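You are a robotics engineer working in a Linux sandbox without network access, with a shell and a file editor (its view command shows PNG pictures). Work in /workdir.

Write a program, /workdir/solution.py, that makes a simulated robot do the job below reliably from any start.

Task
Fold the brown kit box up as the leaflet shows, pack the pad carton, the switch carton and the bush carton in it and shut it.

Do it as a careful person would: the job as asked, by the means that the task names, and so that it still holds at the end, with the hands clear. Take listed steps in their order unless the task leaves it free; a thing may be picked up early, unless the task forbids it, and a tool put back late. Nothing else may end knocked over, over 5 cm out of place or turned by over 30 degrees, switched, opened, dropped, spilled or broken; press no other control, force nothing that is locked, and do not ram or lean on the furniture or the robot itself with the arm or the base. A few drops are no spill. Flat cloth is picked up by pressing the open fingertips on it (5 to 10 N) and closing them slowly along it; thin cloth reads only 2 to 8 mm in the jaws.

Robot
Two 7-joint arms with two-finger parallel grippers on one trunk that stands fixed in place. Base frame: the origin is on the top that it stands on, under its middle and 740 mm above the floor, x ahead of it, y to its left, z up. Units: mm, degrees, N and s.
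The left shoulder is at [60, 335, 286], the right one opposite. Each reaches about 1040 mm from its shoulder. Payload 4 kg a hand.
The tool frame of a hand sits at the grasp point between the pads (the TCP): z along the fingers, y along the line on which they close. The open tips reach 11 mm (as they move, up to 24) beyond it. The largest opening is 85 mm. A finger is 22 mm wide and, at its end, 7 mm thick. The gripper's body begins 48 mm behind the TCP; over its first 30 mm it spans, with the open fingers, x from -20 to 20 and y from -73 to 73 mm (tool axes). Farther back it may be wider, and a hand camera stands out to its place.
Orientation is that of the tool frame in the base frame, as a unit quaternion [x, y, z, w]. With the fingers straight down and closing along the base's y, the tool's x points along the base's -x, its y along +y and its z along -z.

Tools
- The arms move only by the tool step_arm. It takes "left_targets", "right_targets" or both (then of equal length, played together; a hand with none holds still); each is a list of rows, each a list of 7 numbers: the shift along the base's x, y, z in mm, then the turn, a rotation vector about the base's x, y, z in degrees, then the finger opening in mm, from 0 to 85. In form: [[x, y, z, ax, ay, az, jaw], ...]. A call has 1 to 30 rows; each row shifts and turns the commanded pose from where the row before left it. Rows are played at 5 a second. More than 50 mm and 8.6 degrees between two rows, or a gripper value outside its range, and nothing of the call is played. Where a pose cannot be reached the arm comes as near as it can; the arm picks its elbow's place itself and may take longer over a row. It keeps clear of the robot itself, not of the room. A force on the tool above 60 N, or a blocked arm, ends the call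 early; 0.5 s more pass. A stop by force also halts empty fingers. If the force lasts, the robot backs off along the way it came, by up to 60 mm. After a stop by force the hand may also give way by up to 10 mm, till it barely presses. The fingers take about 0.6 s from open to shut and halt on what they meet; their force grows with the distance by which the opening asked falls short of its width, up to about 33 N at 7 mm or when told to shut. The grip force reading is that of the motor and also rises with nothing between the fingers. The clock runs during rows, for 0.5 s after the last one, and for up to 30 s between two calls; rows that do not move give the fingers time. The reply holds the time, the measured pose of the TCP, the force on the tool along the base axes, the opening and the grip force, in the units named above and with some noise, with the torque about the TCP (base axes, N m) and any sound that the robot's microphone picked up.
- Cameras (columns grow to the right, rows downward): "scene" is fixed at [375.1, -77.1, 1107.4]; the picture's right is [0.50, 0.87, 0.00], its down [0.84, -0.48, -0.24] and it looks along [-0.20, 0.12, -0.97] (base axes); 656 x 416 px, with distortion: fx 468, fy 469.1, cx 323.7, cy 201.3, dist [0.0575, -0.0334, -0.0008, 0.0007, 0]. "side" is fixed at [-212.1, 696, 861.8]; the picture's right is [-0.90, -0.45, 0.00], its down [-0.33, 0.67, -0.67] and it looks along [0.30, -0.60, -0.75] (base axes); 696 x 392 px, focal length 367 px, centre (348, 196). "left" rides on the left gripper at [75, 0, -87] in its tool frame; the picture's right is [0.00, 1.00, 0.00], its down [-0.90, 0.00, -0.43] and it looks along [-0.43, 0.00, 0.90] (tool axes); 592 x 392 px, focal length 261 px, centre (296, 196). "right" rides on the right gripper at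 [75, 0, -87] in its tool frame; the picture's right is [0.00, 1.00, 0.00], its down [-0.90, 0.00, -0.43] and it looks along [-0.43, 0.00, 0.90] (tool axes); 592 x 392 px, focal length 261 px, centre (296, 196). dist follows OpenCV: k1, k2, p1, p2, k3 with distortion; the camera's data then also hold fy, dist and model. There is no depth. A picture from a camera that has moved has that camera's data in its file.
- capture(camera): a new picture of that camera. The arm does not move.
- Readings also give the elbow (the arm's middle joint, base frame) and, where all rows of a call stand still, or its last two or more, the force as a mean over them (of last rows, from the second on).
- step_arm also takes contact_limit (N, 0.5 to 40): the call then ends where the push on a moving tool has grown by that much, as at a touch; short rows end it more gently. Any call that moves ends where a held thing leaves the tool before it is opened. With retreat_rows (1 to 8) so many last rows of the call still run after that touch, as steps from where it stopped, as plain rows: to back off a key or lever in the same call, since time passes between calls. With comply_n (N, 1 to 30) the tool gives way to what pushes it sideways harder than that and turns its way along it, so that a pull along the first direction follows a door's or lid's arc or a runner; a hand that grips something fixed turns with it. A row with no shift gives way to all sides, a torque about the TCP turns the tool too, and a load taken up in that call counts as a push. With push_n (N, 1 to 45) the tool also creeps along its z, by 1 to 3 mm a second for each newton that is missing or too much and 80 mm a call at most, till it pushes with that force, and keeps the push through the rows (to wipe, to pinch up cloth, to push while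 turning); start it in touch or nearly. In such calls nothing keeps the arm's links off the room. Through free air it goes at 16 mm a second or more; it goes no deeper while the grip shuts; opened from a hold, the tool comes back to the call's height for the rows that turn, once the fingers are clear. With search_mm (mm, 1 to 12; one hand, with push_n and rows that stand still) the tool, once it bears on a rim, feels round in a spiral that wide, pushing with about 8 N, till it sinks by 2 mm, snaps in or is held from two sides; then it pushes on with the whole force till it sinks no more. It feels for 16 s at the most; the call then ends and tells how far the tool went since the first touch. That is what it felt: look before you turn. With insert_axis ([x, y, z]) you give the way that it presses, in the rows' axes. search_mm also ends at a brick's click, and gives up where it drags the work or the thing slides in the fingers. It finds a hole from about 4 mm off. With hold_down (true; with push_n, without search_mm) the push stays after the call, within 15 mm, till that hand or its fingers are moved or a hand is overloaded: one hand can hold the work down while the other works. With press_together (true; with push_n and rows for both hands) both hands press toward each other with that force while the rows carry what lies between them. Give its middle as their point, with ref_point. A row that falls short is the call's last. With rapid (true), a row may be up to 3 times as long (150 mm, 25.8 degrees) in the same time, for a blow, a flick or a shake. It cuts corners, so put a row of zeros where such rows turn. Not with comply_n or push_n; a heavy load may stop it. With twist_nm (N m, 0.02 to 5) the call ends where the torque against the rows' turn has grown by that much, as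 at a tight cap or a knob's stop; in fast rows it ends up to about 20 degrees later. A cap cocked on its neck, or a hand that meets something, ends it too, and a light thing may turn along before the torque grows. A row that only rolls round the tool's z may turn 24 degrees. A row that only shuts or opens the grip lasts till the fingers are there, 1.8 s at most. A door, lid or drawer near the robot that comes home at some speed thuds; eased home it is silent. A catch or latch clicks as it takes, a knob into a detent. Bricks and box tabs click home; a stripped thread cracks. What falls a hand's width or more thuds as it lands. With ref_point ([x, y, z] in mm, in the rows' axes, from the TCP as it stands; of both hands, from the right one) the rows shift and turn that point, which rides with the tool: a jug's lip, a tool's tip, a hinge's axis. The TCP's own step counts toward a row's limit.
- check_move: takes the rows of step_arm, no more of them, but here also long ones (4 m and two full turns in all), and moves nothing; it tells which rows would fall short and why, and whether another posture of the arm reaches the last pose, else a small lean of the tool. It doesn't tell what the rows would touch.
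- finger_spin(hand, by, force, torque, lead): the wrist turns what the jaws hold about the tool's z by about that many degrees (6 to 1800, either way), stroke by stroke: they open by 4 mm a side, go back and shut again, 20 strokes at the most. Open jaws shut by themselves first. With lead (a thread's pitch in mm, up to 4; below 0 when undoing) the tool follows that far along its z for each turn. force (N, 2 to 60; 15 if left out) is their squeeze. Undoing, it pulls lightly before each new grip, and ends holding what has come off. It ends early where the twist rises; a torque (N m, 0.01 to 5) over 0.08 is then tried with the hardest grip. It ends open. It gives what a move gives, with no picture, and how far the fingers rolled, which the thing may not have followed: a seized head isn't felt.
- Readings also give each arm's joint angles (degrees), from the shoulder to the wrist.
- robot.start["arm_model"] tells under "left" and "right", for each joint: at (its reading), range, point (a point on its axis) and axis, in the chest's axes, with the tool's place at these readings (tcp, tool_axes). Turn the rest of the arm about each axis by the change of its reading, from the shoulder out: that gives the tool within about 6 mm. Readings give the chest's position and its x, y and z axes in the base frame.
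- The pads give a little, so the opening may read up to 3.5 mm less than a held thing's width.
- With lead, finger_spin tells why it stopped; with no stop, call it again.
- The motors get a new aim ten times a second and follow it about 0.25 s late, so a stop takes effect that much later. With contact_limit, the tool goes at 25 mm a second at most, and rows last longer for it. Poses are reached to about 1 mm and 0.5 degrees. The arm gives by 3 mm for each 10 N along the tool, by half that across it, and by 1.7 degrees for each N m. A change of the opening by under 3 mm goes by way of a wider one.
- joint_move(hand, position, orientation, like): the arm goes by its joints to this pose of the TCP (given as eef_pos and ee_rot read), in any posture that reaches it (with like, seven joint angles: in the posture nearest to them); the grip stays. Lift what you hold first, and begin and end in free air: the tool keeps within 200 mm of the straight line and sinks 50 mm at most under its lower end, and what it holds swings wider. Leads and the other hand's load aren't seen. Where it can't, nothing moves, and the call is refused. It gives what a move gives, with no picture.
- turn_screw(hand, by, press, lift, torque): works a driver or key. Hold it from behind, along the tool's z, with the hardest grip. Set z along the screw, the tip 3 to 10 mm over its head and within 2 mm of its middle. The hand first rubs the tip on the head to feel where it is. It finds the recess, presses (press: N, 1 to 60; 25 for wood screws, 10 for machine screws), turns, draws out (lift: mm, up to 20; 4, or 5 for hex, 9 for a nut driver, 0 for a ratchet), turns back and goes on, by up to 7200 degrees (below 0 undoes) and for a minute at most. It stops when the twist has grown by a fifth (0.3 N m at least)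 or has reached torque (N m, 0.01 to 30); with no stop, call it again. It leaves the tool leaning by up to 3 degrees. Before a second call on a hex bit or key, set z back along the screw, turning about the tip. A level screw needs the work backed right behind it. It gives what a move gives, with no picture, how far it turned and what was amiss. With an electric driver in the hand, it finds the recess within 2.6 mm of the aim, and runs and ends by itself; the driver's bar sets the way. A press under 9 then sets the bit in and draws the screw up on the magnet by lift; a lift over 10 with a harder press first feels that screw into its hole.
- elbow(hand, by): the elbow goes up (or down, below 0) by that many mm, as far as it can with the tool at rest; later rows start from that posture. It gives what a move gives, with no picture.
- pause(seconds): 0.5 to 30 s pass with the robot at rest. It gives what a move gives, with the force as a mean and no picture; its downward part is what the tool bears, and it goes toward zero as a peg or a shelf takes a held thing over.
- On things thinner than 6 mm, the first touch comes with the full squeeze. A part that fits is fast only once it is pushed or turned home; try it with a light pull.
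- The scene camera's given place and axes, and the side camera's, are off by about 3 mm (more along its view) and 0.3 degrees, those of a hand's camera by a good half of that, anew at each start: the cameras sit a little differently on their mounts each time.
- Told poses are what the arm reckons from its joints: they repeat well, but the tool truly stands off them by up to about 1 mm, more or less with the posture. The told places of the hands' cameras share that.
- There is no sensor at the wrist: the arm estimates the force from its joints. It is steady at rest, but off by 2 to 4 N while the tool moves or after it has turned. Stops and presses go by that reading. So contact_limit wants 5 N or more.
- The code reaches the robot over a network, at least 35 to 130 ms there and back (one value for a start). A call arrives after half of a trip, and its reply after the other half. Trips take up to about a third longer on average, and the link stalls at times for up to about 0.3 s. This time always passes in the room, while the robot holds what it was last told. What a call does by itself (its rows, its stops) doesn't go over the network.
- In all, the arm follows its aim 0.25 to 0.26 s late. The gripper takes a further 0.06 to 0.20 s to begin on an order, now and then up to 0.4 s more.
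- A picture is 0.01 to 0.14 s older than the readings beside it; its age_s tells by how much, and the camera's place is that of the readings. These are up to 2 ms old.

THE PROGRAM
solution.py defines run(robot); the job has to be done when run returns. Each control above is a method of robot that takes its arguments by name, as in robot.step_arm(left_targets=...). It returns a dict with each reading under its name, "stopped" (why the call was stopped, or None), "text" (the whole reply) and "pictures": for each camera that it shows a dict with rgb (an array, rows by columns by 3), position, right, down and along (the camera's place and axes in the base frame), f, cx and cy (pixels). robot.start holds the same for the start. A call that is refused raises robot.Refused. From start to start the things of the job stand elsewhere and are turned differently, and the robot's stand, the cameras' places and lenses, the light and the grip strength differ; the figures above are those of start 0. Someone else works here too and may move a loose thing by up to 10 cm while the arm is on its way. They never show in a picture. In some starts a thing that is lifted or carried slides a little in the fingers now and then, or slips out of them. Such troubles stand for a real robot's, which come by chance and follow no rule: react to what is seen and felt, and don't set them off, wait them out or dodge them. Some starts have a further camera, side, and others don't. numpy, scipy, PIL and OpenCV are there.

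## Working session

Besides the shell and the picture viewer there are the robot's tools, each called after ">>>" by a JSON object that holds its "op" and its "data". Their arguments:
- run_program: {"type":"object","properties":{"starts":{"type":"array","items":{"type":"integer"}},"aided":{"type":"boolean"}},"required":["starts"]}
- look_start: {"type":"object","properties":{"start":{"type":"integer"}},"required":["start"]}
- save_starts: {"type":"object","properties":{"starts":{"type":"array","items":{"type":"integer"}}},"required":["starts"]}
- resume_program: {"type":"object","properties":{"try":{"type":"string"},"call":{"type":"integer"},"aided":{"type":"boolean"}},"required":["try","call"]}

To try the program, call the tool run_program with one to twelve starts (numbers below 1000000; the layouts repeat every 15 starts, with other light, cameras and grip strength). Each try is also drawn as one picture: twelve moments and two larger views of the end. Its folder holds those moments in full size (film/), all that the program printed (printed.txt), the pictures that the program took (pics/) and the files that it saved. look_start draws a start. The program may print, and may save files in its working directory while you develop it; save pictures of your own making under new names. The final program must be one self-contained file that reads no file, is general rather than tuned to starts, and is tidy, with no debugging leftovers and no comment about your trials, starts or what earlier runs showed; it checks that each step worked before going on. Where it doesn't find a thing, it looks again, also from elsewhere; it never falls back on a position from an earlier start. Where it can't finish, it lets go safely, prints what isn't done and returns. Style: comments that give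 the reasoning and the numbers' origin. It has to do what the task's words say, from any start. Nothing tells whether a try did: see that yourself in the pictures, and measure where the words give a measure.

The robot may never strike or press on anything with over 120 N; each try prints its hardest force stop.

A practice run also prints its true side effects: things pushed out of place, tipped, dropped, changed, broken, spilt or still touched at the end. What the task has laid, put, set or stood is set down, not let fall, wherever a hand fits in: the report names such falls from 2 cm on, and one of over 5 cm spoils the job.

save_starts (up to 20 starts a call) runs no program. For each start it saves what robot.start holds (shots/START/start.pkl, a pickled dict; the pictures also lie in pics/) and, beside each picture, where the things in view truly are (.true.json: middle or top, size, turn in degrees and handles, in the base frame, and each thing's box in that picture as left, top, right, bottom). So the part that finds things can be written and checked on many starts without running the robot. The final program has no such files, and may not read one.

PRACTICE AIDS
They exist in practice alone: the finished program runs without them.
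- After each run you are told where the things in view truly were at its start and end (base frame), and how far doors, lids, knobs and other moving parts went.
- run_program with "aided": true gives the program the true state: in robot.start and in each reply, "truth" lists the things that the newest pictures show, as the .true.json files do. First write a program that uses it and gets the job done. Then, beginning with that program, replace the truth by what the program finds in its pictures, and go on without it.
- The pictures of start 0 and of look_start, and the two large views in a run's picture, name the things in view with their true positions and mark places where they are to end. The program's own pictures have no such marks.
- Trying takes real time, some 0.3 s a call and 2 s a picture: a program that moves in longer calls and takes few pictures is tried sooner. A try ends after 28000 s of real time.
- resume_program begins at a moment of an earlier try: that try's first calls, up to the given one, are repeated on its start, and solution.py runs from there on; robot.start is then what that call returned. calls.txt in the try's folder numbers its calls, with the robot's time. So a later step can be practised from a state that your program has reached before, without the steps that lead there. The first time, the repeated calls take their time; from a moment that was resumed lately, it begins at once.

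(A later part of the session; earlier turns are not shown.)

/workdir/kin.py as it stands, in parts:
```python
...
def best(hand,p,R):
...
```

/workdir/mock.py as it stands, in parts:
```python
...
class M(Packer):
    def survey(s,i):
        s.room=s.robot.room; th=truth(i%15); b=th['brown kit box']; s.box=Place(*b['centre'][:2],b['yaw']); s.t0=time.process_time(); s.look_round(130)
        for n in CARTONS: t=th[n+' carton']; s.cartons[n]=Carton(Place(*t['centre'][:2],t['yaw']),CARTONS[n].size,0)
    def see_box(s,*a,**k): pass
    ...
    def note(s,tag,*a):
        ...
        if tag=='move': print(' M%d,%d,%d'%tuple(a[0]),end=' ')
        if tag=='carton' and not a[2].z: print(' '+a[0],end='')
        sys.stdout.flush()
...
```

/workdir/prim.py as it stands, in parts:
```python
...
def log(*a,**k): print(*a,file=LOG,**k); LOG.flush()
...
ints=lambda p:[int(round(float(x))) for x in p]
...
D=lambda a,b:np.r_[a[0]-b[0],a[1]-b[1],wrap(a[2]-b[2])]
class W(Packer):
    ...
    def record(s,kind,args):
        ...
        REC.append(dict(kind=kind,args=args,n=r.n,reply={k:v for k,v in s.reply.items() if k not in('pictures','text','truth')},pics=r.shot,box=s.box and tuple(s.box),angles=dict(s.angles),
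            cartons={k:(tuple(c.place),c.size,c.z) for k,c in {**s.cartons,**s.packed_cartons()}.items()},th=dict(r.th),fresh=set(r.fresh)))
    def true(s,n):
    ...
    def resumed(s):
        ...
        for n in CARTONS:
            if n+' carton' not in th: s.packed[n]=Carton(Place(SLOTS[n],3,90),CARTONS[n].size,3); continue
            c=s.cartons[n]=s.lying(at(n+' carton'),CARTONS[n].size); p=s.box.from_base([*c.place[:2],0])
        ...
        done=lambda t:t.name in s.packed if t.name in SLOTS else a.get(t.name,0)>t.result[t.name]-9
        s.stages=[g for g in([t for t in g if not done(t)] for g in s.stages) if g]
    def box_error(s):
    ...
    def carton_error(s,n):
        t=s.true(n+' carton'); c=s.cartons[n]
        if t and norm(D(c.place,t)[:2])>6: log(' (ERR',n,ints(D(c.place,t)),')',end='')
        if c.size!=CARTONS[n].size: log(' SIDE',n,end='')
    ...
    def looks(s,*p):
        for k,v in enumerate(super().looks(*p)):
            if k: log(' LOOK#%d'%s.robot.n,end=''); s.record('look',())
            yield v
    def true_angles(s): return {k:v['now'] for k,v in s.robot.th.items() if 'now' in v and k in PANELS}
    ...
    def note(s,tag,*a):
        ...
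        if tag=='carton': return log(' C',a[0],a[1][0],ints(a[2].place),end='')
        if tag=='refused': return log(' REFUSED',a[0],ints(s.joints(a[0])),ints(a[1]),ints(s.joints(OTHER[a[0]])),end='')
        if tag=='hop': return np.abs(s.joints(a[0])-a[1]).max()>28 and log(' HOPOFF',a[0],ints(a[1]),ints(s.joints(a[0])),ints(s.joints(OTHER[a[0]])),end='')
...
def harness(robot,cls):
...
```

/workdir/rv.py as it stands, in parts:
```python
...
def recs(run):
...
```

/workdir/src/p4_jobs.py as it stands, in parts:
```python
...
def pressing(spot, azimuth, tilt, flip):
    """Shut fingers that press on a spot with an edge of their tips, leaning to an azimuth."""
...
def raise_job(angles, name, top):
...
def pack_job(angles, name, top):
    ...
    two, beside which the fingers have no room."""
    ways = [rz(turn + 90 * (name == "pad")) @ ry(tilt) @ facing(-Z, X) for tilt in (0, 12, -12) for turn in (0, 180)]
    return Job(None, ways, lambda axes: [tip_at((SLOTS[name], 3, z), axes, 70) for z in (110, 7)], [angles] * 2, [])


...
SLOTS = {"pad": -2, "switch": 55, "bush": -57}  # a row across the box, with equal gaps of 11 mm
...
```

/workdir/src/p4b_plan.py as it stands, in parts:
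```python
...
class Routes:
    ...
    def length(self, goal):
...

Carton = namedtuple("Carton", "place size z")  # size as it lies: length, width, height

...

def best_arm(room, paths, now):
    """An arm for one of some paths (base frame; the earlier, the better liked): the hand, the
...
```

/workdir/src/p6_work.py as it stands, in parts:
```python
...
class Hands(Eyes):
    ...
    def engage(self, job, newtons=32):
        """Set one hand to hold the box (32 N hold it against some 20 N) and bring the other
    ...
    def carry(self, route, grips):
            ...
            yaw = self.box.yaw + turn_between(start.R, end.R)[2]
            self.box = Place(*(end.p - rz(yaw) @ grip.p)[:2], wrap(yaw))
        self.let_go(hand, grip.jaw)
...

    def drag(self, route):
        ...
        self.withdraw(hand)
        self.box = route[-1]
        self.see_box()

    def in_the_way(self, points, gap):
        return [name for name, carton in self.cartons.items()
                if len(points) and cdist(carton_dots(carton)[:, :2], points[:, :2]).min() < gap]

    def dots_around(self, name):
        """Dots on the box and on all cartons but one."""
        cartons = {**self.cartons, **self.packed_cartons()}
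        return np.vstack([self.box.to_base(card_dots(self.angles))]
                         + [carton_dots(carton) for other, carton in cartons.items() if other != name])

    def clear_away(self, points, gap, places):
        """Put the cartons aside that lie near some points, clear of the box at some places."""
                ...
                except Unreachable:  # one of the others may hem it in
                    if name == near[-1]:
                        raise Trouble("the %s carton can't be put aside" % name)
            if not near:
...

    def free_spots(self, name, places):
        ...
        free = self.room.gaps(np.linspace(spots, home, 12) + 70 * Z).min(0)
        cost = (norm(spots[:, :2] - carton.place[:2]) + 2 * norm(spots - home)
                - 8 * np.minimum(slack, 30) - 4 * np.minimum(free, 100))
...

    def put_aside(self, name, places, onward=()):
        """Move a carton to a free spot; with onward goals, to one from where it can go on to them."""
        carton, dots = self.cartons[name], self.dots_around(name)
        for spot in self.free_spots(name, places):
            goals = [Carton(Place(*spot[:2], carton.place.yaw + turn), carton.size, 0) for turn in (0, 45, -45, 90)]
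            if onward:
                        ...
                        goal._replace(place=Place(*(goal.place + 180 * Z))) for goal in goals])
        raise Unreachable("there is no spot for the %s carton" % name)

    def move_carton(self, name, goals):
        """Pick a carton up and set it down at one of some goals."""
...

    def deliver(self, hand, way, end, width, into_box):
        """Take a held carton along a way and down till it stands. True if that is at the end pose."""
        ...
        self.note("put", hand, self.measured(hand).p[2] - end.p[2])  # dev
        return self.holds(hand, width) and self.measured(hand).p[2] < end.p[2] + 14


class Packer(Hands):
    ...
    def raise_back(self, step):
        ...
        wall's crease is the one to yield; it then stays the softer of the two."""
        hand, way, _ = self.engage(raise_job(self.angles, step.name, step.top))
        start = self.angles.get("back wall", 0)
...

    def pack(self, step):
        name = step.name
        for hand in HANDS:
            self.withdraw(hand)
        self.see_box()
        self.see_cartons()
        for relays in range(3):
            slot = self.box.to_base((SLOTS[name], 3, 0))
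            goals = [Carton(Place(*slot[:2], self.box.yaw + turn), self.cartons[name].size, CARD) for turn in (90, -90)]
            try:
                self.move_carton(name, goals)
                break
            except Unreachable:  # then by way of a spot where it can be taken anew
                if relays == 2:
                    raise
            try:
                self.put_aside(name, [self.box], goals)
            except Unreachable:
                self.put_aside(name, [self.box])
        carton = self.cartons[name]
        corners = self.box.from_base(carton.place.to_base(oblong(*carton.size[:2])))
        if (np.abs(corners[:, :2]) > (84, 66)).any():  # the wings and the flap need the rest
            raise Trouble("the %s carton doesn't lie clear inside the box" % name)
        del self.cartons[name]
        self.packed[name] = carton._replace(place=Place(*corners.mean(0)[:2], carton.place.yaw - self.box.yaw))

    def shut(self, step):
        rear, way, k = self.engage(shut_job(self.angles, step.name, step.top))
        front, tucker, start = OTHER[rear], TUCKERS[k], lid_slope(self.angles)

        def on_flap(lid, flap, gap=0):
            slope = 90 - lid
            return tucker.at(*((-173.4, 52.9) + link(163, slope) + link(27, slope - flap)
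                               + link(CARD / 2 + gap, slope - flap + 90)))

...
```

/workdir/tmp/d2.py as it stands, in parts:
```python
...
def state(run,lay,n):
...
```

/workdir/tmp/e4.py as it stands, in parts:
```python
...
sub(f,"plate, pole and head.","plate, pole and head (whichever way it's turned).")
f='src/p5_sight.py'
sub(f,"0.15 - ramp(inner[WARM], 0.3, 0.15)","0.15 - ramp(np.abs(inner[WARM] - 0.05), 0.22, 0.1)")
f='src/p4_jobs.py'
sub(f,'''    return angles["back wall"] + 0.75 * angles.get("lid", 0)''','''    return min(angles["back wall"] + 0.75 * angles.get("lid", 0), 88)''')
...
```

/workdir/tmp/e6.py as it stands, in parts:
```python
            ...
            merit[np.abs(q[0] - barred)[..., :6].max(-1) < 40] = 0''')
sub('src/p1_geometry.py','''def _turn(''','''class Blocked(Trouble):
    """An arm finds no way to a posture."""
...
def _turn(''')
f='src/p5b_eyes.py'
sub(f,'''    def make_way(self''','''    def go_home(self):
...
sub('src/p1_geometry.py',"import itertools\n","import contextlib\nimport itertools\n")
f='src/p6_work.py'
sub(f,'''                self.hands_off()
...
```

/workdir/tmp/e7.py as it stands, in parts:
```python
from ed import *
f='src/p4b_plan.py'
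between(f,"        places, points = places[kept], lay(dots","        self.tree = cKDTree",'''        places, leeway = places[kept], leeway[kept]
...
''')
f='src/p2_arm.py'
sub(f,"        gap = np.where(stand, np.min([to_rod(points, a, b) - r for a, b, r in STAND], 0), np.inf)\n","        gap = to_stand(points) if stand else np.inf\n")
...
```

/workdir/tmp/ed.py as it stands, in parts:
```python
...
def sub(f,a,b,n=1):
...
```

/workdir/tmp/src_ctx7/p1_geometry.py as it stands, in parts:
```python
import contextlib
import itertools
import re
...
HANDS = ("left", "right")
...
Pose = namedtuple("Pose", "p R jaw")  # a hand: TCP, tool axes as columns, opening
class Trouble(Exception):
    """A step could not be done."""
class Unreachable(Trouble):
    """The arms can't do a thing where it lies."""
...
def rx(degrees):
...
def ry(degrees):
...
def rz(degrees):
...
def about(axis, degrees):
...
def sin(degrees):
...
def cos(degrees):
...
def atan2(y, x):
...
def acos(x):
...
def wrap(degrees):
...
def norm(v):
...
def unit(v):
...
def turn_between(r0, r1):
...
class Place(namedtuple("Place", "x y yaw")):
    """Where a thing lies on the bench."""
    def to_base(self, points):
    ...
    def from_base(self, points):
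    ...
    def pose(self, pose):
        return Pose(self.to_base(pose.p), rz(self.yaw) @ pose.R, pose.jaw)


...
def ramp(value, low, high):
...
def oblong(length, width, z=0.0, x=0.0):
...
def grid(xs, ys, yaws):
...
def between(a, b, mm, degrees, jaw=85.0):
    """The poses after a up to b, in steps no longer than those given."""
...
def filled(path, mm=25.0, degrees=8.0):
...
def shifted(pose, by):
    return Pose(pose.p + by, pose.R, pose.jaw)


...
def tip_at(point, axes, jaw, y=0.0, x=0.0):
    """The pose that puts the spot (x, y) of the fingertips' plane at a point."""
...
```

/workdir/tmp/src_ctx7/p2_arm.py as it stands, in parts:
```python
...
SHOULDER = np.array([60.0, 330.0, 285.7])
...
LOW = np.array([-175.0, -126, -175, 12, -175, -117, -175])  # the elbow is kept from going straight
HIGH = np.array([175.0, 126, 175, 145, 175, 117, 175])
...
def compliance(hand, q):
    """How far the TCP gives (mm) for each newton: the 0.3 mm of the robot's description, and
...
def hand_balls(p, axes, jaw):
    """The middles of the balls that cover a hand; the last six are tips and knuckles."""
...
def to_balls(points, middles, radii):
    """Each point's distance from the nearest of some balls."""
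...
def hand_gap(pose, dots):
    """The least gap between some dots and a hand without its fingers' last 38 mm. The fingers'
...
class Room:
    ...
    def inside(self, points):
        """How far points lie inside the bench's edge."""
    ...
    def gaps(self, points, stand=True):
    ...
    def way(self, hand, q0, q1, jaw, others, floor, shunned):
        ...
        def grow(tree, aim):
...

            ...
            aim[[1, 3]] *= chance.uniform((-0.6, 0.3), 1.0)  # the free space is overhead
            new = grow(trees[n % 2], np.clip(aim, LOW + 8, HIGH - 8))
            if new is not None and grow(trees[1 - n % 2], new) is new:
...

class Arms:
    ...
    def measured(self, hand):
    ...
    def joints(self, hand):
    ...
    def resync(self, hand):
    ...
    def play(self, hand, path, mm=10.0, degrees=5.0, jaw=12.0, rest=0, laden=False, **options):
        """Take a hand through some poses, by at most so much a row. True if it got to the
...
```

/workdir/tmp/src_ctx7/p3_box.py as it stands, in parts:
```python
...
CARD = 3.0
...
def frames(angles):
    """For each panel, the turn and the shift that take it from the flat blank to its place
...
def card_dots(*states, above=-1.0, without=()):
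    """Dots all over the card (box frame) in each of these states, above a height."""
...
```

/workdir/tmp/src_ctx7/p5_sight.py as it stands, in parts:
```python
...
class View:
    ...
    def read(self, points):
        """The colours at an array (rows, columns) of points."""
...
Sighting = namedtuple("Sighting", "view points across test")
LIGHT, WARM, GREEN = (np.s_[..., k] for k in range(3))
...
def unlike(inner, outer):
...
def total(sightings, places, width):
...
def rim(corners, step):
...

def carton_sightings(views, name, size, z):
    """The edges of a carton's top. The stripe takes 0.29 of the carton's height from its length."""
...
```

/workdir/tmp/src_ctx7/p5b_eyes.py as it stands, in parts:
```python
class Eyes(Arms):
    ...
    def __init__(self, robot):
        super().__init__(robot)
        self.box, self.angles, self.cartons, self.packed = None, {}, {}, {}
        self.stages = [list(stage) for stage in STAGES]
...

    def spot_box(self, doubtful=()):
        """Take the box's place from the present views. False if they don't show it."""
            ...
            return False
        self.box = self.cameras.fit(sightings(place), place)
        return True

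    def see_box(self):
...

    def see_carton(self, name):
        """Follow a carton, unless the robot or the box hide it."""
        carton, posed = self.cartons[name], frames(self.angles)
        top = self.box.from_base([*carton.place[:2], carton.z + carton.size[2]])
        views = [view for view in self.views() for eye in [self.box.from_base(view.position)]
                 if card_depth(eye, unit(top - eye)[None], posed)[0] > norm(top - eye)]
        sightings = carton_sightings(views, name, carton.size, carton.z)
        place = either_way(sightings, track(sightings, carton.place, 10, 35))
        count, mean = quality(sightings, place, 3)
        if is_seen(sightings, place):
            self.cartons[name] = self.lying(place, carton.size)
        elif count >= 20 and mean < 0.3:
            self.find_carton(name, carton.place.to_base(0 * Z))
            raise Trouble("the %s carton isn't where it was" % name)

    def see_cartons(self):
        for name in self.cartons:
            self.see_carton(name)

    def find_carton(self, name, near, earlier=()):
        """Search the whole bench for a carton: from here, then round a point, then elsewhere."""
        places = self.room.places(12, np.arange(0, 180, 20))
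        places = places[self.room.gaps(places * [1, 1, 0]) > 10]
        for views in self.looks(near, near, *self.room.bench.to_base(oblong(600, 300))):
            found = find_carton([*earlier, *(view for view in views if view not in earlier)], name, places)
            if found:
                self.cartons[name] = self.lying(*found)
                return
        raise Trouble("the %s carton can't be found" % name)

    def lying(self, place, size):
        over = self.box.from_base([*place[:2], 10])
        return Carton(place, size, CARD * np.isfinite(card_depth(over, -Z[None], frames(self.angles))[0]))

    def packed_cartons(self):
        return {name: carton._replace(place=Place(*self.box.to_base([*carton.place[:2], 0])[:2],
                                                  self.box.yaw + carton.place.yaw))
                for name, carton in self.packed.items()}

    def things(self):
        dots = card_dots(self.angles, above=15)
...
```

View /workdir/tmp/a.jpg

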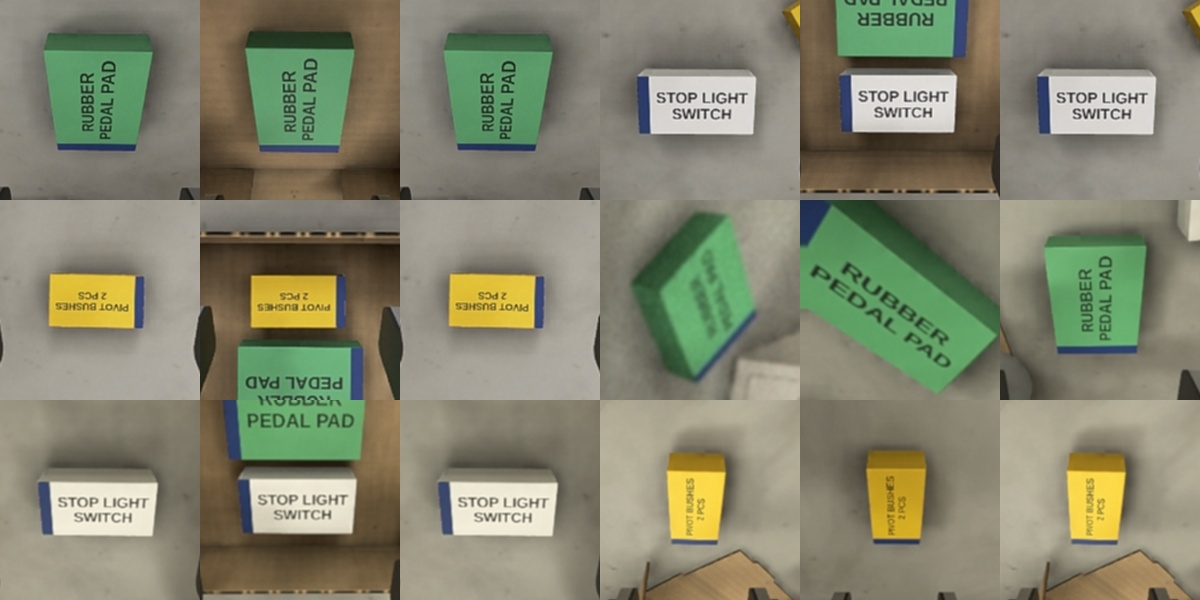

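```bash
cd /workdir
cp -r src tmp/src_ctx8a; cat > tmp/e1.py <<'EOF'
from ed import *
sub('src/p1_geometry.py','''        return Pose(self.to_base(pose.p), rz(self.yaw) @ pose.R, pose.jaw)
''','''        return pose._replace(p=self.to_base(pose.p), R=rz(self.yaw) @ pose.R)

    def local(self, pose):
        return pose._replace(p=self.from_base(pose.p), R=rz(-self.yaw) @ pose.R)
''')
sub('src/p1_geometry.py','return Pose(pose.p + by, pose.R, pose.jaw)','return pose._replace(p=pose.p + by)')
sub('src/p2_arm.py','''            new = grow(trees[n % 2], np.clip(aim, LOW + 8, HIGH - 8))''','''            aim[[1, 3]] = np.maximum(aim[[1, 3]], (-32, 30))  # beyond that joint_move refuses
            new = grow(trees[n % 2], np.clip(aim, LOW + 8, HIGH - 8))''')
sub('src/p6_work.py','self.engage(raise_job(self.angles, step.name, step.top))','self.engage(raise_job(self.angles, step.name, step.top), 20)')

between('src/p4b_plan.py','Carton = namedtuple(','def best_arm(','''CUBE = grid(np.linspace(-0.5, 0.5, 9), np.linspace(-0.5, 0.5, 7), [-0.5, 0, 0.5])


class Carton(namedtuple("Carton", "p R size")):
    """A carton: its middle, its axes as columns, and its length, width and height along them."""

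    @property
    def half(self):
        """How far it extends above and below its middle."""
        return np.abs(self.R[2]) @ self.size / 2

    @property
    def flat(self):
        return self.p[2] < self.size[2] / 2 + CARD + 0.1

    @property
    def place(self):
        return Place(*self.p[:2], atan2(-self.R[0, 1], self.R[1, 1]))

    @property
    def dots(self):
        return CUBE * self.size @ self.R.T + self.p

    def at(self, place, z=0.0):
        """The carton lying flat at a place."""
        return place.pose(Carton((z + self.size[2] / 2) * Z, np.eye(3), self.size))

    def pose(self, grip):
        return Pose(self.p + self.R @ grip.p, self.R @ grip.R, grip.jaw)


GRIP_AXES = np.array([np.column_stack([np.cross(y, z), y, z]) for y in (X, -X, Y, -Y, Z, -Z)
                      for angle in np.arange(0, 360, 11.25) for z in [about(y, angle) @ np.roll(y, 1)]])


def has_room(pose, dots):
    """Whether a hand can come straight down to a pose."""
    return all(hand_gap(way, dots) > 5 and to_balls(hand_balls(*way)[9:11], dots, 0).min() > 11
               for way in (shifted(pose, up * Z) for up in (0, 22, 60, 120)))


def carton_grips(carton, goal, dots):
    """The grips on a carton (its frame) that serve both where it lies and at a goal, each with
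    the hand's greater tilt. The tips stay 4 mm over what it stands on, and the carton comes
    40 mm into the jaws at the most."""
    tilts = np.maximum(*(acos(-GRIP_AXES[..., 2] @ c.R[2]) for c in (carton, goal)))
    for k in np.nonzero(tilts < 36 + acos(carton.R[2] @ goal.R[2]) / 4)[0]:
        axes = GRIP_AXES[k]
        width, extent = carton.size @ np.abs(axes[:, 1:])
        depth = min(40 - extent / 2, *((c.half - 4 - 11 * x - (width / 2 + 14) * y) / z
                                       for c in (carton, goal) for x, y, z in [np.abs(c.R[2] @ axes)]))
        grip = tip_at(depth * axes[:, 2], axes, width)
        if (np.abs((depth - 8) * axes[:, 2]) < np.divide(carton.size, 2)).all() and all(
                has_room(c.pose(grip)._replace(jaw=min(85, width + spare)), dots)
                for c, spare in ((carton, 14), (goal, 6))):
            yield grip, tilts[k]


def carton_route(room, carton, goal, dots):
    """Twelve points for a carton's underside, from over where it lies to over a goal: above the
    bench, well away from the robot's stand, and no higher than the dots underneath demand."""
    a, b = carton.p * [1, 1, 0], goal.p * [1, 1, 0]
    radius, t = np.hypot(*carton.size[:2]) / 2, np.linspace(0, 1, 12)[:, None]
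    bends = grid(*[np.arange(-240, 241, 40)] * 2, [0])
    routes = a + (b - a) * t + 4 * t * (1 - t) * bends[:, None]
    away = cdist(routes.reshape(-1, 3)[:, :2], dots[:, :2]) - 12 - norm(b - a) / 15
    under_hand = np.interp(away, (radius, radius + 1, 75, 105, 106), (0, 45, 60, 85, 500))  # its outline
    routes[..., 2] = np.maximum(0, (dots[:, 2] - under_hand).max(1)).reshape(-1, 12) + 17
    gap = np.min([room.gaps(routes + z * Z) for z in (15, 70)], 0)[:, 1:-1]
    edge = room.inside(routes)[:, 1:-1].min(1)
    cost = (norm(bends) + 2 * np.maximum(0, 140 - gap).mean(1) + 3 * np.maximum(0, 70 - edge)
            + 3 * routes[..., 2].max(1))
    cost[(gap.min(1) < radius + 5) | (edge < 20)] = np.inf
    return routes[cost.argmin()] if np.isfinite(cost.min()) else None


def carton_paths(room, carton, goals, dots):
    """Hand paths (base frame) that take a carton to one of some goals at one spot: over it, at
    it, along a route and at the goal. With each path goes its goal."""
    route = carton_route(room, carton, goals[0], dots)
    if route is None:
        return [], []
    # Close by its column an arm can only reach with the hand leaning outward.
    found, t, middle = [], np.linspace(0, 1, len(route)), route[len(route) // 2]
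    lean_axis = unit(np.cross(Z, middle - SHOULDER * [1, np.sign(middle[1]), 1]))
    for goal, alike in itertools.product(goals, (rz(0), rz(180), rx(180), ry(180))):
        end = goal._replace(R=goal.R @ alike)
        turn = turn_between(carton.R, end.R)
        for (grip, tilt), lean in itertools.product(carton_grips(carton, end, dots), (0, 25)):
            leans = lean * np.minimum(1, 3 * np.minimum(t, 1 - t))
            borne = [Carton(point + 20 * sin(a) * Z, about(lean_axis, a) @ about(turn, part) @ carton.R, carton.size)
                     for point, part, a in zip(route, t, leans)]
            at, way = carton.pose(grip), [shifted(c.pose(grip), c.half * Z) for c in borne]
            over = shifted(at, 75 * Z)._replace(jaw=min(85, grip.jaw + 18))
            if min(hand_gap(pose, dots[dots[:, 2] > 40]) for pose in way) > 18:
                tight = 60 * (grip.jaw > 75)
                found.append((tilt + lean + tight + norm(turn) / 12, [over, at, *way, end.pose(grip)], goal))
    found.sort(key=lambda f: f[0])
    return [f[1] for f in found], [f[2] for f in found]


def drag_paths(room, carton, dots):
    """Hand paths that press on a carton's top and draw it 30 mm to where there is most room."""
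    def freedom(shift):
        near = cdist((carton.dots + shift)[:, :2], standing[:, :2]).min(1, initial=60)
        return min(near.min(), room.inside(carton.dots + shift).min(), room.gaps(carton.dots + shift).min()) + near.mean()

    standing = dots[dots[:, 2] > 8]
    top = carton.p + (np.divide(carton.size, 2) / np.maximum(np.abs(carton.R[2]), 1e-3)).min() * Z
    shifts = sorted(30 * rz(np.arange(0, 360, 15)) @ X, key=lambda shift: -freedom(shift / 2) - freedom(shift))
    presses = [pressing(top, azimuth, tilt, flip) for tilt in (10, 25) for azimuth in range(0, 360, 30) for flip in (1, -1)]
    return [[shifted(press, 75 * Z), press, shifted(press, shift)] for shift in shifts[:2] for press in presses
            if has_room(press, dots) and has_room(shifted(press, shift), dots)]


''')
sub('src/p4_jobs.py','for tilt in (0, 12, -12) for turn','for tilt in (0, 11, -11) for turn')

between('src/p5_sight.py','def carton_sightings(',None,'''def carton_edge(name, inner, outer):
    step = 0.7 * unlike(inner, outer) + 0.3 * ramp(norm(inner - outer), 0.3, 0.9)
    if name == "switch":  # as grey as the bench, but lighter
        step = ramp((inner - outer)[LIGHT] + np.abs(inner - outer)[WARM], 0.04, 0.3)
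    return CARTONS[name].colour(inner) * step


def carton_sightings(views, name, z):
    """The edges of a flat carton's top. The stripe takes 0.29 of the carton's height from its length."""
    def striped(inner, outer):
        return plain(inner, outer) * ramp((inner - outer)[WARM], 0.05, 0.3) * ramp(outer[WARM], 0.05, -0.25)

    (length, width, height), plain = CARTONS[name].size, functools.partial(carton_edge, name)
    stripe = 0.29 * height
    points, across = rim(oblong(length - stripe, width, z + height, stripe / 2), 9)
    return [Sighting(view, points[part], across[part], test) for view in views
            for part, test in ((..., plain), (across[:, 0] < -0.5, striped))]


def either_way(sightings, place):
    """A carton's place, with its stripe at the end where that shows best."""
    both = [settle(sightings, place._replace(yaw=place.yaw + turn), 3, 0.3, 35) for turn in (0, 180)]
    return both[np.argmax(total(sightings, np.array(both), 2))]


def find_flat(views, name, places):
    """The place of a carton that lies flat at one of some places. None if it isn't seen."""
    sightings = carton_sightings(views, name, 0)
    place = either_way(sightings, search(sightings, places, 10, 1, 35))
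    return place if is_seen(sightings, place) else None


# Points on a cube's twelve edges, each with the edge's direction and the two faces that meet there.
EDGES = np.array([((a + b) / 2 + along * ((k + 0.5) / count - 0.5), along, a, b)
                  for along, count in ((X, 6), (Y, 4), (Z, 2)) for k in range(count)
                  for a in np.outer((1, -1), np.roll(along, 1)) for b in np.outer((1, -1), np.roll(along, 2))])


def fallen_marks(view, name, middles, axes, width):
    """The scores along the edges of a carton that lies any way up, for any number of its poses:
    its outline should stand out, and its inner edges should have its colour on both sides."""
    def own(c):
        return np.maximum(CARTONS[name].colour(c), blue(c))

    def blue(c):
        return ramp(c[WARM], -0.15, -0.45) * ramp(c[GREEN], 0.4, 0.2)

    points = EDGES[:, 0] * CARTONS[name].size
    rays = points - np.einsum("nji,nj->ni", axes, view.position - middles)[:, None]
    faces = (np.einsum("nki,kfi->nkf", rays, EDGES[:, 2:]) < 0).sum(2)
    across = unit(np.cross(EDGES[:, 1], rays))
    across *= (np.sign((across * points).sum(2)) * np.maximum(width, 1.3 * norm(rays) / view.focal[0]))[..., None]
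    inner, outer = (view.read((points + way * across) @ np.swapaxes(axes, 1, 2) + middles[:, None]) for way in (-1, 1))
    outline = np.maximum(carton_edge(name, inner, outer), blue(inner)) * (1 - blue(outer)) * (1 - 0.4 * own(outer))
    ridge = own(inner) * own(outer) * (0.15 + 0.5 * unlike(inner, outer))
    return np.choose(faces, [np.nan, outline, ridge])


def fallen_quality(views, name, carton):
    """The mean score of a carton's edges in the view that shows them best."""
    return max(np.nansum(fallen_marks(view, name, carton.p[None], carton.R[None], 3)) / 36 for view in views)


def find_fallen(views, name, near):
    """A carton that has fallen near a point and may lie any way up, or None. Spots that show its
    colour are tried with many turns; the best few hundred climb on, and ever fewer are kept."""
    def score(width):
        return sum(min(1, 300 / norm(view.position - near)) * np.concatenate([
            np.nansum(fallen_marks(view, name, middles[k:k + 3000], axes[k:k + 3000], width) - 0.2, 1)
            for k in range(0, len(axes), 3000)]) for view in views)

    chance, ring = np.random.default_rng(0), rz(np.arange(0, 360, 30)) @ X
    spots, heights = near * [1, 1, 0] + grid(*[np.arange(-160, 161, 8)] * 2, [0]), np.arange(12, 100, 14)
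    blobs = [total([Sighting(view, 28 * ring + z * Z, ring, functools.partial(carton_edge, name)) for view in views],
                   spots, 20) for z in heights]
    middles = np.vstack([spots + z * Z for z in heights])[np.argsort(-np.ravel(blobs))[:100]].repeat(180, 0)
    axes = Rotation.from_quat(chance.normal(size=(len(middles), 4))).as_matrix()
    kept = np.argsort(-score(8))[:240]
    for step in np.geomspace(6, 0.7, 18):
        moves = chance.normal(0, step / 2, (len(kept), 3000 // len(kept), 6))
        moves[:, 0] = 0
        middles = (middles[kept, None] + moves[..., :3]).reshape(-1, 3)
        axes = Rotation.from_rotvec(moves.reshape(-1, 6)[:, 3:] / 22).as_matrix() @ axes[kept].repeat(len(moves[0]), 0)
        middles[:, 2] = np.maximum(middles[:, 2], np.abs(axes[:, 2]) @ CARTONS[name].size / 2)
        scores = score(0.7 + step).reshape(len(kept), -1)
        kept = (scores.argmax(1) + scores.shape[1] * np.arange(len(kept)))[np.argsort(-scores.max(1))]
        kept = kept[:int(0.8 * len(kept))]
    carton = Carton(middles[kept[0]], axes[kept[0]], CARTONS[name].size)
    return carton if fallen_quality(views, name, carton) > 0.35 else None
''')
sub('src/p1_geometry.py','import itertools','import functools\nimport itertools')

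sub('src/p5b_eyes.py','self.box, self.angles, self.cartons, self.packed = None, {}, {}, {}','self.box, self.angles, self.cartons = None, {}, {}')
sub('src/p5b_eyes.py','''        self.box = self.cameras.fit(sightings(place), place)
        return True
''','''        self.set_box(self.cameras.fit(sightings(place), place))
        return True

    def set_box(self, place):
        for name in filter(self.in_box, self.cartons):
            self.cartons[name] = place.pose(self.box.local(self.cartons[name]))
        self.box = place

    def in_box(self, name):
        return (np.abs(self.box.from_base(self.cartons[name].p)[:2]) < (96, 85)).all()

    def is_packed(self, name):
        """Whether a carton lies flat in its lane, and clear of where the flap comes down."""
        carton = self.box.local(self.cartons[name])
        return carton.flat and (np.abs(carton.dots[:, :2] - (SLOTS[name], 6)) < (carton.size[1] / 2 + 8, 72)).all()
''')
between('src/p5b_eyes.py','    def see_carton(','    def things(','''    def see_carton(self, name):
        """Follow a carton, unless the robot or the box hide it."""
        carton, posed = self.cartons[name], frames(self.angles)
        top = self.box.from_base(carton.p + carton.half * Z)
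        views = [view for view in self.views() for eye in [self.box.from_base(view.position)]
                 if card_depth(eye, unit(top - eye)[None], posed)[0] > norm(top - eye)]
        if carton.flat:
            sightings = carton_sightings(views, name, carton.p[2] - carton.half)
            place = either_way(sightings, track(sightings, carton.place, 10, 35))
            count, mean = quality(sightings, place, 3)
            gone = count >= 20 and mean < 0.3
            if is_seen(sightings, place):
                self.cartons[name] = self.lying(name, place)
        else:
            views = [view for view in views
                     if norm(view.position - carton.p) < 300 and np.isfinite(view.read(carton.dots[None])).all()]
            gone = views and fallen_quality(views, name, carton) < 0.12
        if gone:
            self.find_fallen(name, carton.p)
            raise Trouble("the %s carton isn't where it was" % name)

    def see_cartons(self):
        for name in itertools.filterfalse(self.is_packed, self.cartons):
            self.see_carton(name)

    def find_fallen(self, name, near):
        """Look for a carton near a point from three sides, and else on the whole bench."""
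        views = []
        for new in self.looks(*[near * [1, 1, 0]] * 2):
            views += [view for view in new if all(norm(view.position - old.position) > 20 for old in views)]
        carton = find_fallen(views, name, near)
        self.note("fallen", name, near, carton)  # dev
        if carton is None:
            self.find_carton(name, near * [1, 1, 0], views)
        elif abs(carton.R[2, 2]) > cos(9) and carton.p[2] < carton.size[2] / 2 + 9:
            self.cartons[name] = self.lying(name, carton.place)
        else:
            self.cartons[name] = carton

    def find_carton(self, name, near, earlier):
        """Search the whole bench for a flat carton: from here, then round a point, then elsewhere."""
        places = self.room.places(12, np.arange(0, 180, 20))
        places = places[self.room.gaps(places * [1, 1, 0]) > 10]
        for views in self.looks(near, near, *self.room.bench.to_base(oblong(600, 300))):
            place = find_flat([*earlier, *(view for view in views if view not in earlier)], name, places)
            if place:
                self.cartons[name] = self.lying(name, place)
                return
        raise Trouble("the %s carton can't be found" % name)

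    def lying(self, name, place):
        over = self.box.from_base([*place[:2], 10])
        on_card = np.isfinite(card_depth(over, -Z[None], frames(self.angles))[0])
        return Carton(None, None, CARTONS[name].size).at(place, CARD * on_card)

''')

f='src/p6_work.py'
sub(f,'self.box = Place(*(end.p - rz(yaw) @ grip.p)[:2], wrap(yaw))','self.set_box(Place(*(end.p - rz(yaw) @ grip.p)[:2], wrap(yaw)))')
sub(f,'self.box = route[-1]','self.set_box(route[-1])')
between(f,'    def in_the_way(','    def clear_away(','''    def in_the_way(self, points, gap):
        """The loose cartons that lie near some points or on the card."""
        return [name for name, carton in self.cartons.items() if not self.is_packed(name) and (
            carton.p[2] > carton.size[2] / 2 + 1 or cdist(carton.dots[:, :2], points[:, :2]).min(initial=gap) < gap)]

    def dots_around(self, name):
        """Dots on the box and on all cartons but one."""
        return np.vstack([self.box.to_base(card_dots(self.angles))]
                         + [carton.dots for other, carton in self.cartons.items() if other != name])

''')
sub(f,'''                    if name == near[-1]:
                        raise Trouble("the %s carton can't be put aside" % name)''','''                    if name == near[-1]:
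                        self.draw_clear(name)''')
sub(f,'norm(spots[:, :2] - carton.place[:2])','norm(spots - carton.p)')
between(f,'            goals = [Carton(Place(*spot[:2], carton.place.yaw + turn)','        raise Unreachable("there is no spot','''            goals = [carton.at(Place(*spot[:2], carton.place.yaw + turn)) for turn in (0, 45, -45, 90)]
            if onward:
                goals = [goal for goal in goals
                         if best_arm(self.room, carton_paths(self.room, goal, [onward], dots)[0], self.home)]
            if len(goals) > 2:  # such a spot will still do if the carton ends a little off
                with contextlib.suppress(Unreachable):
                    return self.move_carton(name, goals)
''')
sub(f,'''    def put_aside(self, name, places, onward=()):
        """Move a carton to a free spot; with onward goals, to one from where it can go on to them."""''','''    def put_aside(self, name, places, onward=None):
        """Move a carton to a free spot; with an onward goal, to one from where it can go on."""''')
between(f,'    def move_carton(','    def deliver(','''    def draw_clear(self, name):
        """Draw a carton by its top away from what hems it in or props it up."""
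        paths = drag_paths(self.room, self.cartons[name], self.dots_around(name))
        hand, k = self.alone(paths)
        _, press, end = paths[k]
        self.note("drag", name, hand)  # dev
        self.play(hand, [shifted(press, 18 * Z)], mm=20)
        self.play(hand, [shifted(press, -15 * Z)], contact_limit=6)
        touch = self.measured(hand)._replace(jaw=0)
        touch = shifted(touch, compliance(hand, self.joints(hand)) @ (-6 * Z))
        self.play(hand, [touch, shifted(touch, end.p - press.p)], contact_limit=15)
        self.withdraw(hand)
        self.spot_box()
        self.find_fallen(name, end.p)

    def move_carton(self, name, goals):
        """Pick a carton up and set it down at one of some goals."""
        seen = self.cartons[name]
        paths, ends = carton_paths(self.room, seen, goals, self.dots_around(name))
        hand, k = self.alone(paths)
        (over, at, *way, to), goal = paths[k], ends[k]
        self.note("carton", name, hand, goal)  # dev
        self.see_carton(name)
        now = self.cartons[name]
        turn = wrap(2 * (now.place.yaw - seen.place.yaw)) / 2
        if abs(turn) > 10 or norm(now.p - seen.p) > 15:
            raise Trouble("the %s carton isn't where it was" % name)
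        at = now.place._replace(yaw=turn).pose(shifted(at, -seen.p * [1, 1, 0]))
        up = unit(Z - at.R[2, 1] * at.R[:, 1])  # along the faces that are to be gripped
        self.play(hand, [shifted(at, 36 * up)._replace(jaw=over.jaw)], mm=20)
        if not self.play(hand, [at._replace(jaw=over.jaw)], contact_limit=8):
            self.withdraw(hand)
            self.find_fallen(name, at.p)
            raise Trouble("the fingers don't get down beside the %s carton" % name)
        width = at.jaw
        at, to, *way = (pose._replace(jaw=width - 10) for pose in (at, to, *way))  # the full squeeze takes 7 mm
        self.play(hand, [at], jaw=85, rest=3)
        arrived = self.deliver(hand, [shifted(at, 10 * Z)] + way, to, width, goal.p[2] > goal.half + 1)
        if not arrived and self.measured(hand).jaw > width - 6:
            last = np.argmin([norm(pose.p - self.told[hand].p) for pose in way])
            self.deliver(hand, way[last::-1], at, width, False)
        self.resync(hand)
        self.let_go(hand, max(width, self.measured(hand).jaw) + 7)
        if not arrived:
            self.spot_box()
            self.find_fallen(name, self.told[hand].p)
            raise Trouble("the %s carton didn't get to its place" % name)
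        self.cartons[name] = goal
        self.see_carton(name)

''')
sub(f,'''        return self.holds(hand, width) and self.measured(hand).p[2] < end.p[2] + 14''','''        # It may have slid down in the fingers; in the box it may also stand on another carton.
        return self.holds(hand, width) and self.measured(hand).p[2] < end.p[2] + (16 if into_box else 25)''')
between(f,'    def pack(self','    def shut(self','''    def pack(self, step):
        """Bring a carton into its lane, and those before it back into theirs if they were knocked."""
        names = list(SLOTS)[:list(SLOTS).index(step.name) + 1]
        for hand in HANDS:
            self.withdraw(hand)
        self.see_box()
        self.see_cartons()
        for _ in range(8):
            astray = list(itertools.filterfalse(self.is_packed, names))
            if not astray:
                return
            crowding = len(astray) > 1 and self.in_box(astray[-1])
            self.advance(astray[-crowding], crowding)
            if self.in_box(astray[-crowding]):  # the hand's camera is now right over the box
                self.spot_box()
                for name in filter(self.in_box, names):
                    self.see_carton(name)
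        raise Unreachable("the %s carton doesn't get into the box" % step.name)

    def advance(self, name, out):
        """Take a carton to its lane, or else to a spot where it can be gripped anew, or else just
        clear of what hems it in."""
        pad = self.box.from_base(self.cartons["pad"].p)[0] - SLOTS["pad"]
        slot = Place(SLOTS[name] + pad / 2 * self.is_packed("pad"), 3, 90)
        goal = self.box.pose(self.cartons[name].at(slot, CARD))
        ways = [lambda: self.move_carton(name, [goal]), lambda: self.put_aside(name, [self.box], goal),
                lambda: self.put_aside(name, [self.box])]
        for way in ways[out:]:
            with contextlib.suppress(Unreachable):
                return way()
        self.draw_clear(name)

''')

# harness
sub('prim.py','cartons={k:(tuple(c.place),c.size,c.z) for k,c in {**s.cartons,**s.packed_cartons()}.items()}','cartons={k:tuple(c) for k,c in s.cartons.items()},cal=(s.cameras.part,s.cameras.state.copy(),{k:v.copy() for k,v in s.cameras.casts.items()})')
between('prim.py',"            if n+' carton' not in th:","        s.stages=[g for",'''            s.cartons[n]=s.lying(n,at(n+' carton') if n+' carton' in th else Place(*s.box.to_base([SLOTS[n],3,0])[:2],s.box.yaw+90))
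        bare=s.room.places(25,[0])*[1,1,0]; s.cameras.balance(V,bare[np.min([s.room.inside(bare),s.room.gaps(bare),to_balls(bare,s.box.to_base(card_dots({})),0)],0)>30])
        done=lambda t:s.in_box(t.name) if t.name in SLOTS else a.get(t.name,0)>t.result[t.name]-9
''')
between('prim.py',"        if t and norm(D(c.place,t)[:2])>6","    def spot_box",'''        if t and norm(c.p-s.robot.th[n+' carton']['centre'])>6: log(' (ERR',n,ints(c.p-s.robot.th[n+' carton']['centre']),')',end='')
''')
sub('prim.py',"        if tag=='refused':","""        if tag=='drag': return log(' DRAG',a[0],a[1][0],end='')
        if tag=='fallen':
            s.record('fallen',a[:2]); t=s.robot.th.get(a[0]+' carton'); c=a[2]
            return log(' FALLEN#%d'%s.robot.n,a[0],c and ints([*s.box.from_base(c.p),acos(abs(c.R[2,2]))]),'true',t and ints([*s.box.from_base(t['centre']),t['tilt']]),end='')
        if tag=='refused':""")
sub('prim.py',"            if k: log(' LOOK#%d'%s.robot.n,end=''); s.record('look',())","            if k: log(' LOOK#%d'%s.robot.n,end='')\n            s.record('look',(k,))")
sub('mock.py',"s.cartons[n]=Carton(Place(*t['centre'][:2],t['yaw']),CARTONS[n].size,0)","s.cartons[n]=s.lying(n,Place(*t['centre'][:2],t['yaw']))")
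sub('mock.py',"not a[2].z","a[2].p[2]<a[2].half+1")
EOF
./py tmp/e1.py; ./py - <<'EOF'
from rv import *
R=recs('041_start49'); print(R[-30]['th']['pad carton'])
EOF
./mm 30 19; grep -n "^#.* \(pa\|sw\|bu\|li\) " runs/041_start49/log.txt runs/041_start40/log.txt | cut -c1-150
```

```text
{'name': 'pad carton', 'centre': [574.0, 450.0, 10.0], 'size': [78.0, 56.0, 19.0], 'yaw': 115.0, 'tilt': 0, 'foot_top_z': [0.0, 19.0]}
30 L0 . M219,69,176  pad switch bush....   ! engage:66 rows room35 arm35 j1 miss0 q6 16
 M112,130,238 ........ switch. bush M131,102,238 .[810s cpu133]393 calls 230 MB
19 L4 Traceback (most recent call last):
  File "/workdir/mock.py", line 62, in <module>
    print(i,'L%d'%(i%15),end=' '); m=M(Fake(i)); m.survey(i)
                                                 ~~~~~~~~^^^
  File "/workdir/mock.py", line 34, in survey
    s.room=s.robot.room; th=truth(i%15); b=th['brown kit box']; s.box=Place(*b['centre'][:2],b['yaw']); s.t0=time.process_time(); s.look_round(130)
                                           ~~^^^^^^^^^^^^^^^^^
KeyError: 'brown kit box'
runs/041_start49/log.txt:14:#415 t612 pa [272, 373, 36]  C pad l [269, 370, -54]
runs/041_start49/log.txt:15:#444 t651 sw [272, 368, 36]  C switch l [315, 403, 126]
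runs/041_start49/log.txt:16:#467 t685 bu [272, 368, 36]  C bush l [224, 337, -54]
runs/041_start49/log.txt:18:#505 t742 li [255, 380, 16] l0 h13 0.7 | wings F[0,-1,3] -> ribaea=90 bawa=90 li=53 | stop F[2,1,1] -> inwa=92 li=65 | fla
runs/041_start40/log.txt:15:#502 t796 pa [116, -116, -59]  C pad l [118, -112, 31]
runs/041_start40/log.txt:16:#530 t823 sw [116, -115, -60]  C switch l [146, -162, 30]
runs/041_start40/log.txt:17:#554 t858 bu [116, -115, -59]  C bush r [-154, -250, 277] C bush l [90, -65, -149]
runs/041_start40/log.txt:18:#599 t922 li [116, -116, -59] r6 h0 0.9 | wings F[1,-3,-5] -> ribaea=90 bawa=90 lebaea=90 li=54 | stop F[1,-2,-7] -> li=65
```

```bash
cd /workdir && sed -i 's/th=truth(i%15);/th=truth(i%15 if i%15!=4 else 19);/' mock.py && cat > drop.py <<'EOF'
class DR(W):
    rng=np.random.default_rng(SEED); left=dict(DROPS)
    def move_carton(s,name,goals): s.cur=name; return super().move_carton(name,goals)
    def deliver(s,hand,way,end,width,into):
        if into and s.left[s.cur]>0 and s.holds(hand,width):
            s.left[s.cur]-=1; way=filled(way,4); P=s.box.from_base([w.p for w in way]); d=np.maximum(np.abs(P[:,0])-96,np.abs(P[:,1])-84)
            k=int(np.argmin(np.abs(d-s.rng.uniform(-38,14))-.05*P[:,2])); s.play(hand,way[:k:5]+[way[k]],mm=25,degrees=8,laden=True); s.play(hand,[way[k]._replace(jaw=min(85,width+8))],jaw=85,rest=1); s.play(hand,[way[k]],jaw=85,rest=1)
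            log(' DROP',ints(P[k]),end=''); s.last['fails']=0; return False
        return super().deliver(hand,way,end,width,into)
def run(robot): harness(robot,DR)
EOF
printf '\nLAYOUT=4;SEED=1;DROPS=dict(pad=3,switch=4,bush=4)\n' > tmp/cfg.py; ./build prim.py e.py tmp/cfg.py drop.py; sed -n '409,417p' runs/041_start49/calls.txt
```

```text
409 606.5 s pause
410 606.5 s capture
411 612.1 s step_arm
412 612.1 s capture
413 612.2 s capture
414 612.3 s capture
415 612.4 s capture
416 615.7 s step_arm
417 615.8 s capture
```

>>> {"op": "resume_program", "data": {"try": "041_start49", "call": 415, "aided": true}}

```text
start 49: the program ran to its end; ended at 865 s after 176 calls; force stops 0; side effects: pad carton was let fall 3 cm into its place; picture: runs/042_start49/film.png
truly, at the start (base frame, mm): brown kit box middle [264.0, 379.0, 2.0], turned 112.0 degrees; pad carton middle [474.0, 504.0, 10.0], turned 115.0 degrees; brown kit box inside top [263.0, 378.0, 3.0], turned 112.0 degrees; switch carton middle [526.0, 617.0, 13.0], turned 127.0 degrees; bush carton middle [427.0, 650.0, 10.0], turned -18.0 degrees; leaflet middle [483.0, 125.0, 133.0], turned -148.0 degrees; brown kit box right front ear middle [322.0, 536.0, 2.0], turned to -0.0 degrees (shut 90.0, open 0.0); brown kit box inner wall middle [424.0, 445.0, 2.0], turned to -0.0 degrees (shut 90.0, open 0.0); brown kit box wall top middle [397.0, 434.0, 2.0], turned to -0.0 degrees (shut 90.0, open 0.0); brown kit box front wall middle [369.0, 422.0, 2.0], turned to -0.0 degrees (shut 90.0, open 0.0); brown kit box right side middle [218.0, 493.0, 2.0], turned to 0.0 degrees (shut 90.0, open 0.0); brown kit box left front ear middle [415.0, 308.0, 2.0], turned to -0.0 degrees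 (shut 90.0, open 0.0); brown kit box left side middle [311.0, 265.0, 2.0], turned to 0.0 degrees (shut 90.0, open 0.0); brown kit box left back ear middle [207.0, 223.0, 2.0], turned to 0.0 degrees (shut 90.0, open 0.0); brown kit box right back ear middle [114.0, 450.0, 2.0], turned to 0.0 degrees (shut 90.0, open 0.0); brown kit box back wall middle [160.0, 336.0, 2.0], turned to -0.0 degrees (shut 90.0, open 0.0)
truly, at the end (base frame, mm): brown kit box middle [279.0, 377.0, 2.0], turned 37.0 degrees; pad carton middle [353.0, 397.0, 44.0], turned -15.0 degrees; brown kit box inside top [278.0, 379.0, 3.0], turned 37.0 degrees; switch carton middle [526.0, 617.0, 13.0], turned 127.0 degrees; bush carton middle [427.0, 650.0, 10.0], turned -18.0 degrees; brown kit box right side middle [356.0, 436.0, 28.0], turned to 89.4 degrees (shut 90.0, open 0.0); brown kit box wall top middle [329.0, 311.0, 55.0], turned to 87.5 degrees (shut 90.0, open 0.0); brown kit box right back ear middle [281.0, 486.0, 28.0], turned to 87.0 degrees (shut 90.0, open 0.0); brown kit box right lid wing middle [238.0, 580.0, 99.0], turned to 96.1 degrees (shut 90.0, open 0.0); brown kit box inner wall middle [327.0, 314.0, 29.0], turned to 91.7 degrees (shut 90.0, open 0.0); brown kit box front wall middle [331.0, 308.0, 28.0], turned to 89.5 degrees (shut 90.0, open 0.0); brown kit box back wall middle [214.0, 463.0, 17.0], turned to 36.3 degrees (shut 90.0, open 0.0); brown kit box lid middle [161.0, 533.0, 80.0], turned to -1.0 degrees (shut 90.0, open 0.0); brown kit box left back ear middle [174.0, 404.0, 28.0], turned to 88.0 degrees (shut 90.0, open 0.0); brown kit box left side middle [202.0, 319.0, 28.0], turned to 89.7 degrees (shut 90.0, open 0.0); brown kit box lid flap middle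 [122.0, 585.0, 149.0], turned to 60.5 degrees (shut 90.0, open 0.0)
truly, parts that move: brown kit box right front ear turns from 90 (shut) to 0 (open) degrees: -0 at the start, -61.9 to 146.9 on the way, 89.6 at the end; brown kit box inner wall turns from 90 (shut) to 0 (open) degrees: -0 at the start, -0 to 125.6 on the way, 91.7 at the end; brown kit box wall top turns from 90 (shut) to 0 (open) degrees: -0 at the start, -0 to 91 on the way, 87.5 at the end; brown kit box front wall turns from 90 (shut) to 0 (open) degrees: -0 at the start, -0.1 to 90.6 on the way, 89.5 at the end; brown kit box right side turns from 90 (shut) to 0 (open) degrees: 0 at the start, 0 to 155.9 on the way, 89.4 at the end; brown kit box left front ear turns from 90 (shut) to 0 (open) degrees: -0 at the start, -68.8 to 143.6 on the way, 89.6 at the end; brown kit box left side turns from 90 (shut) to 0 (open) degrees: 0 at the start, 0 to 158 on the way, 89.7 at the end; brown kit box left back ear turns from 90 (shut) to 0 (open) degrees: 0 at the start, -68.8 to 150.8 on the way, 88 at the end
Trying again, as the pad carton didn't get to its place.
Trying again, as the fingers don't get down beside the pad carton.
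Trying again, as the fingers don't get down beside the pad carton.
Trying again, as the fingers don't get down beside the pad carton.
Trying again, as the fingers don't get down beside the pad carton.
Trying again, as the fingers don't get down beside the pad carton.
```

```bash
cd /workdir; ./lg 1
```

```text
== 042_start49
 -> inwa=90 frwa=90 wato=89 fl=61 rifrea=90 lefrea=90 risi=89 lesi=90 lebaea=88 ribaea=87 bawa=38 riwi=96 lewi=94
#14 t616 pa [272,368,36]  C pad l [269,368,126] DROP [83,-33,99] LOOK#41 LOOK#46 FALLEN#46 pad [72,-29,44,45] true [72,-29,44,45]
#46 RETRY the pad carton didn't get to its place
#46 t657 pa [272,367,36]  C pad l [442,503,-85] LOOK#67 LOOK#72 FALLEN#72 pad [74,-29,44,45] true [74,-28,44,45]
#72 RETRY the fingers don't get down beside the pad carton
#72 t698 pa [273,368,36]  C pad l [442,503,-85] LOOK#93 LOOK#98 FALLEN#98 pad [76,-27,45,45] true [76,-26,44,45]
#98 RETRY the fingers don't get down beside the pad carton
#98 t739 pa [275,372,37]  C pad l [460,485,95] LOOK#119 LOOK#124 FALLEN#124 pad [74,-29,44,45] true [74,-28,44,45]
#124 RETRY the fingers don't get down beside the pad carton
#124 t781 pa [276,374,37]  C pad l [460,485,-85] LOOK#145 LOOK#150 FALLEN#150 pad [74,-28,45,45] true [74,-28,44,45]
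#150 RETRY the fingers don't get down beside the pad carton
#150 t822 pa [277,375,37]  C pad l [477,468,-86] LOOK#171 LOOK#176 FALLEN#176 pad [73,-29,44,45] true [73,-28,44,45]
#176 RETRY the fingers don't get down beside the pad carton
FAILED enough
```

```bash
cd /workdir && ./py rv.py 042_start49 3 0.9 41:left,right 46:left,right 56:left 62:left; ./py - <<'EOF'
from rv import *
R=recs('042_start49'); r=[r for r in R if r['n']>50 and r['kind']=='carton'][0]; c=Carton(*r['cartons']['pad']); B=Place(*r['box']); print(r['n'],B.local(c).R.round(2))
h=Pose(np.array(r['reply']['left_eef_pos']),Rotation.from_quat(r['reply']['left_ee_rot']).as_matrix(),r['reply']['left_width']); h=B.local(shifted(h,-75*Z)); print(h.p.round(),h.R.round(2),h.jaw,hand_balls(*h)[9:11].round())
EOF
sed -n '470,478p' runs/042_start49/calls.txt
```

```text
53 [[ 0.53 -0.47  0.71]
 [-0.65 -0.76 -0.02]
 [ 0.55 -0.45 -0.71]]
[ 69. -39.  64.] [[-0.88  0.46  0.13]
 [ 0.47  0.76  0.44]
 [ 0.11  0.45 -0.89]] 74.0 [[ 88.  -7.  81.]
 [ 50. -70.  45.]]
470 685.0 s step_arm
471 686.2 s step_arm
472 686.3 s capture
473 686.4 s capture
474 686.5 s capture
475 686.6 s capture
476 690.6 s joint_move
477 694.5 s joint_move
478 695.4 s step_arm
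```

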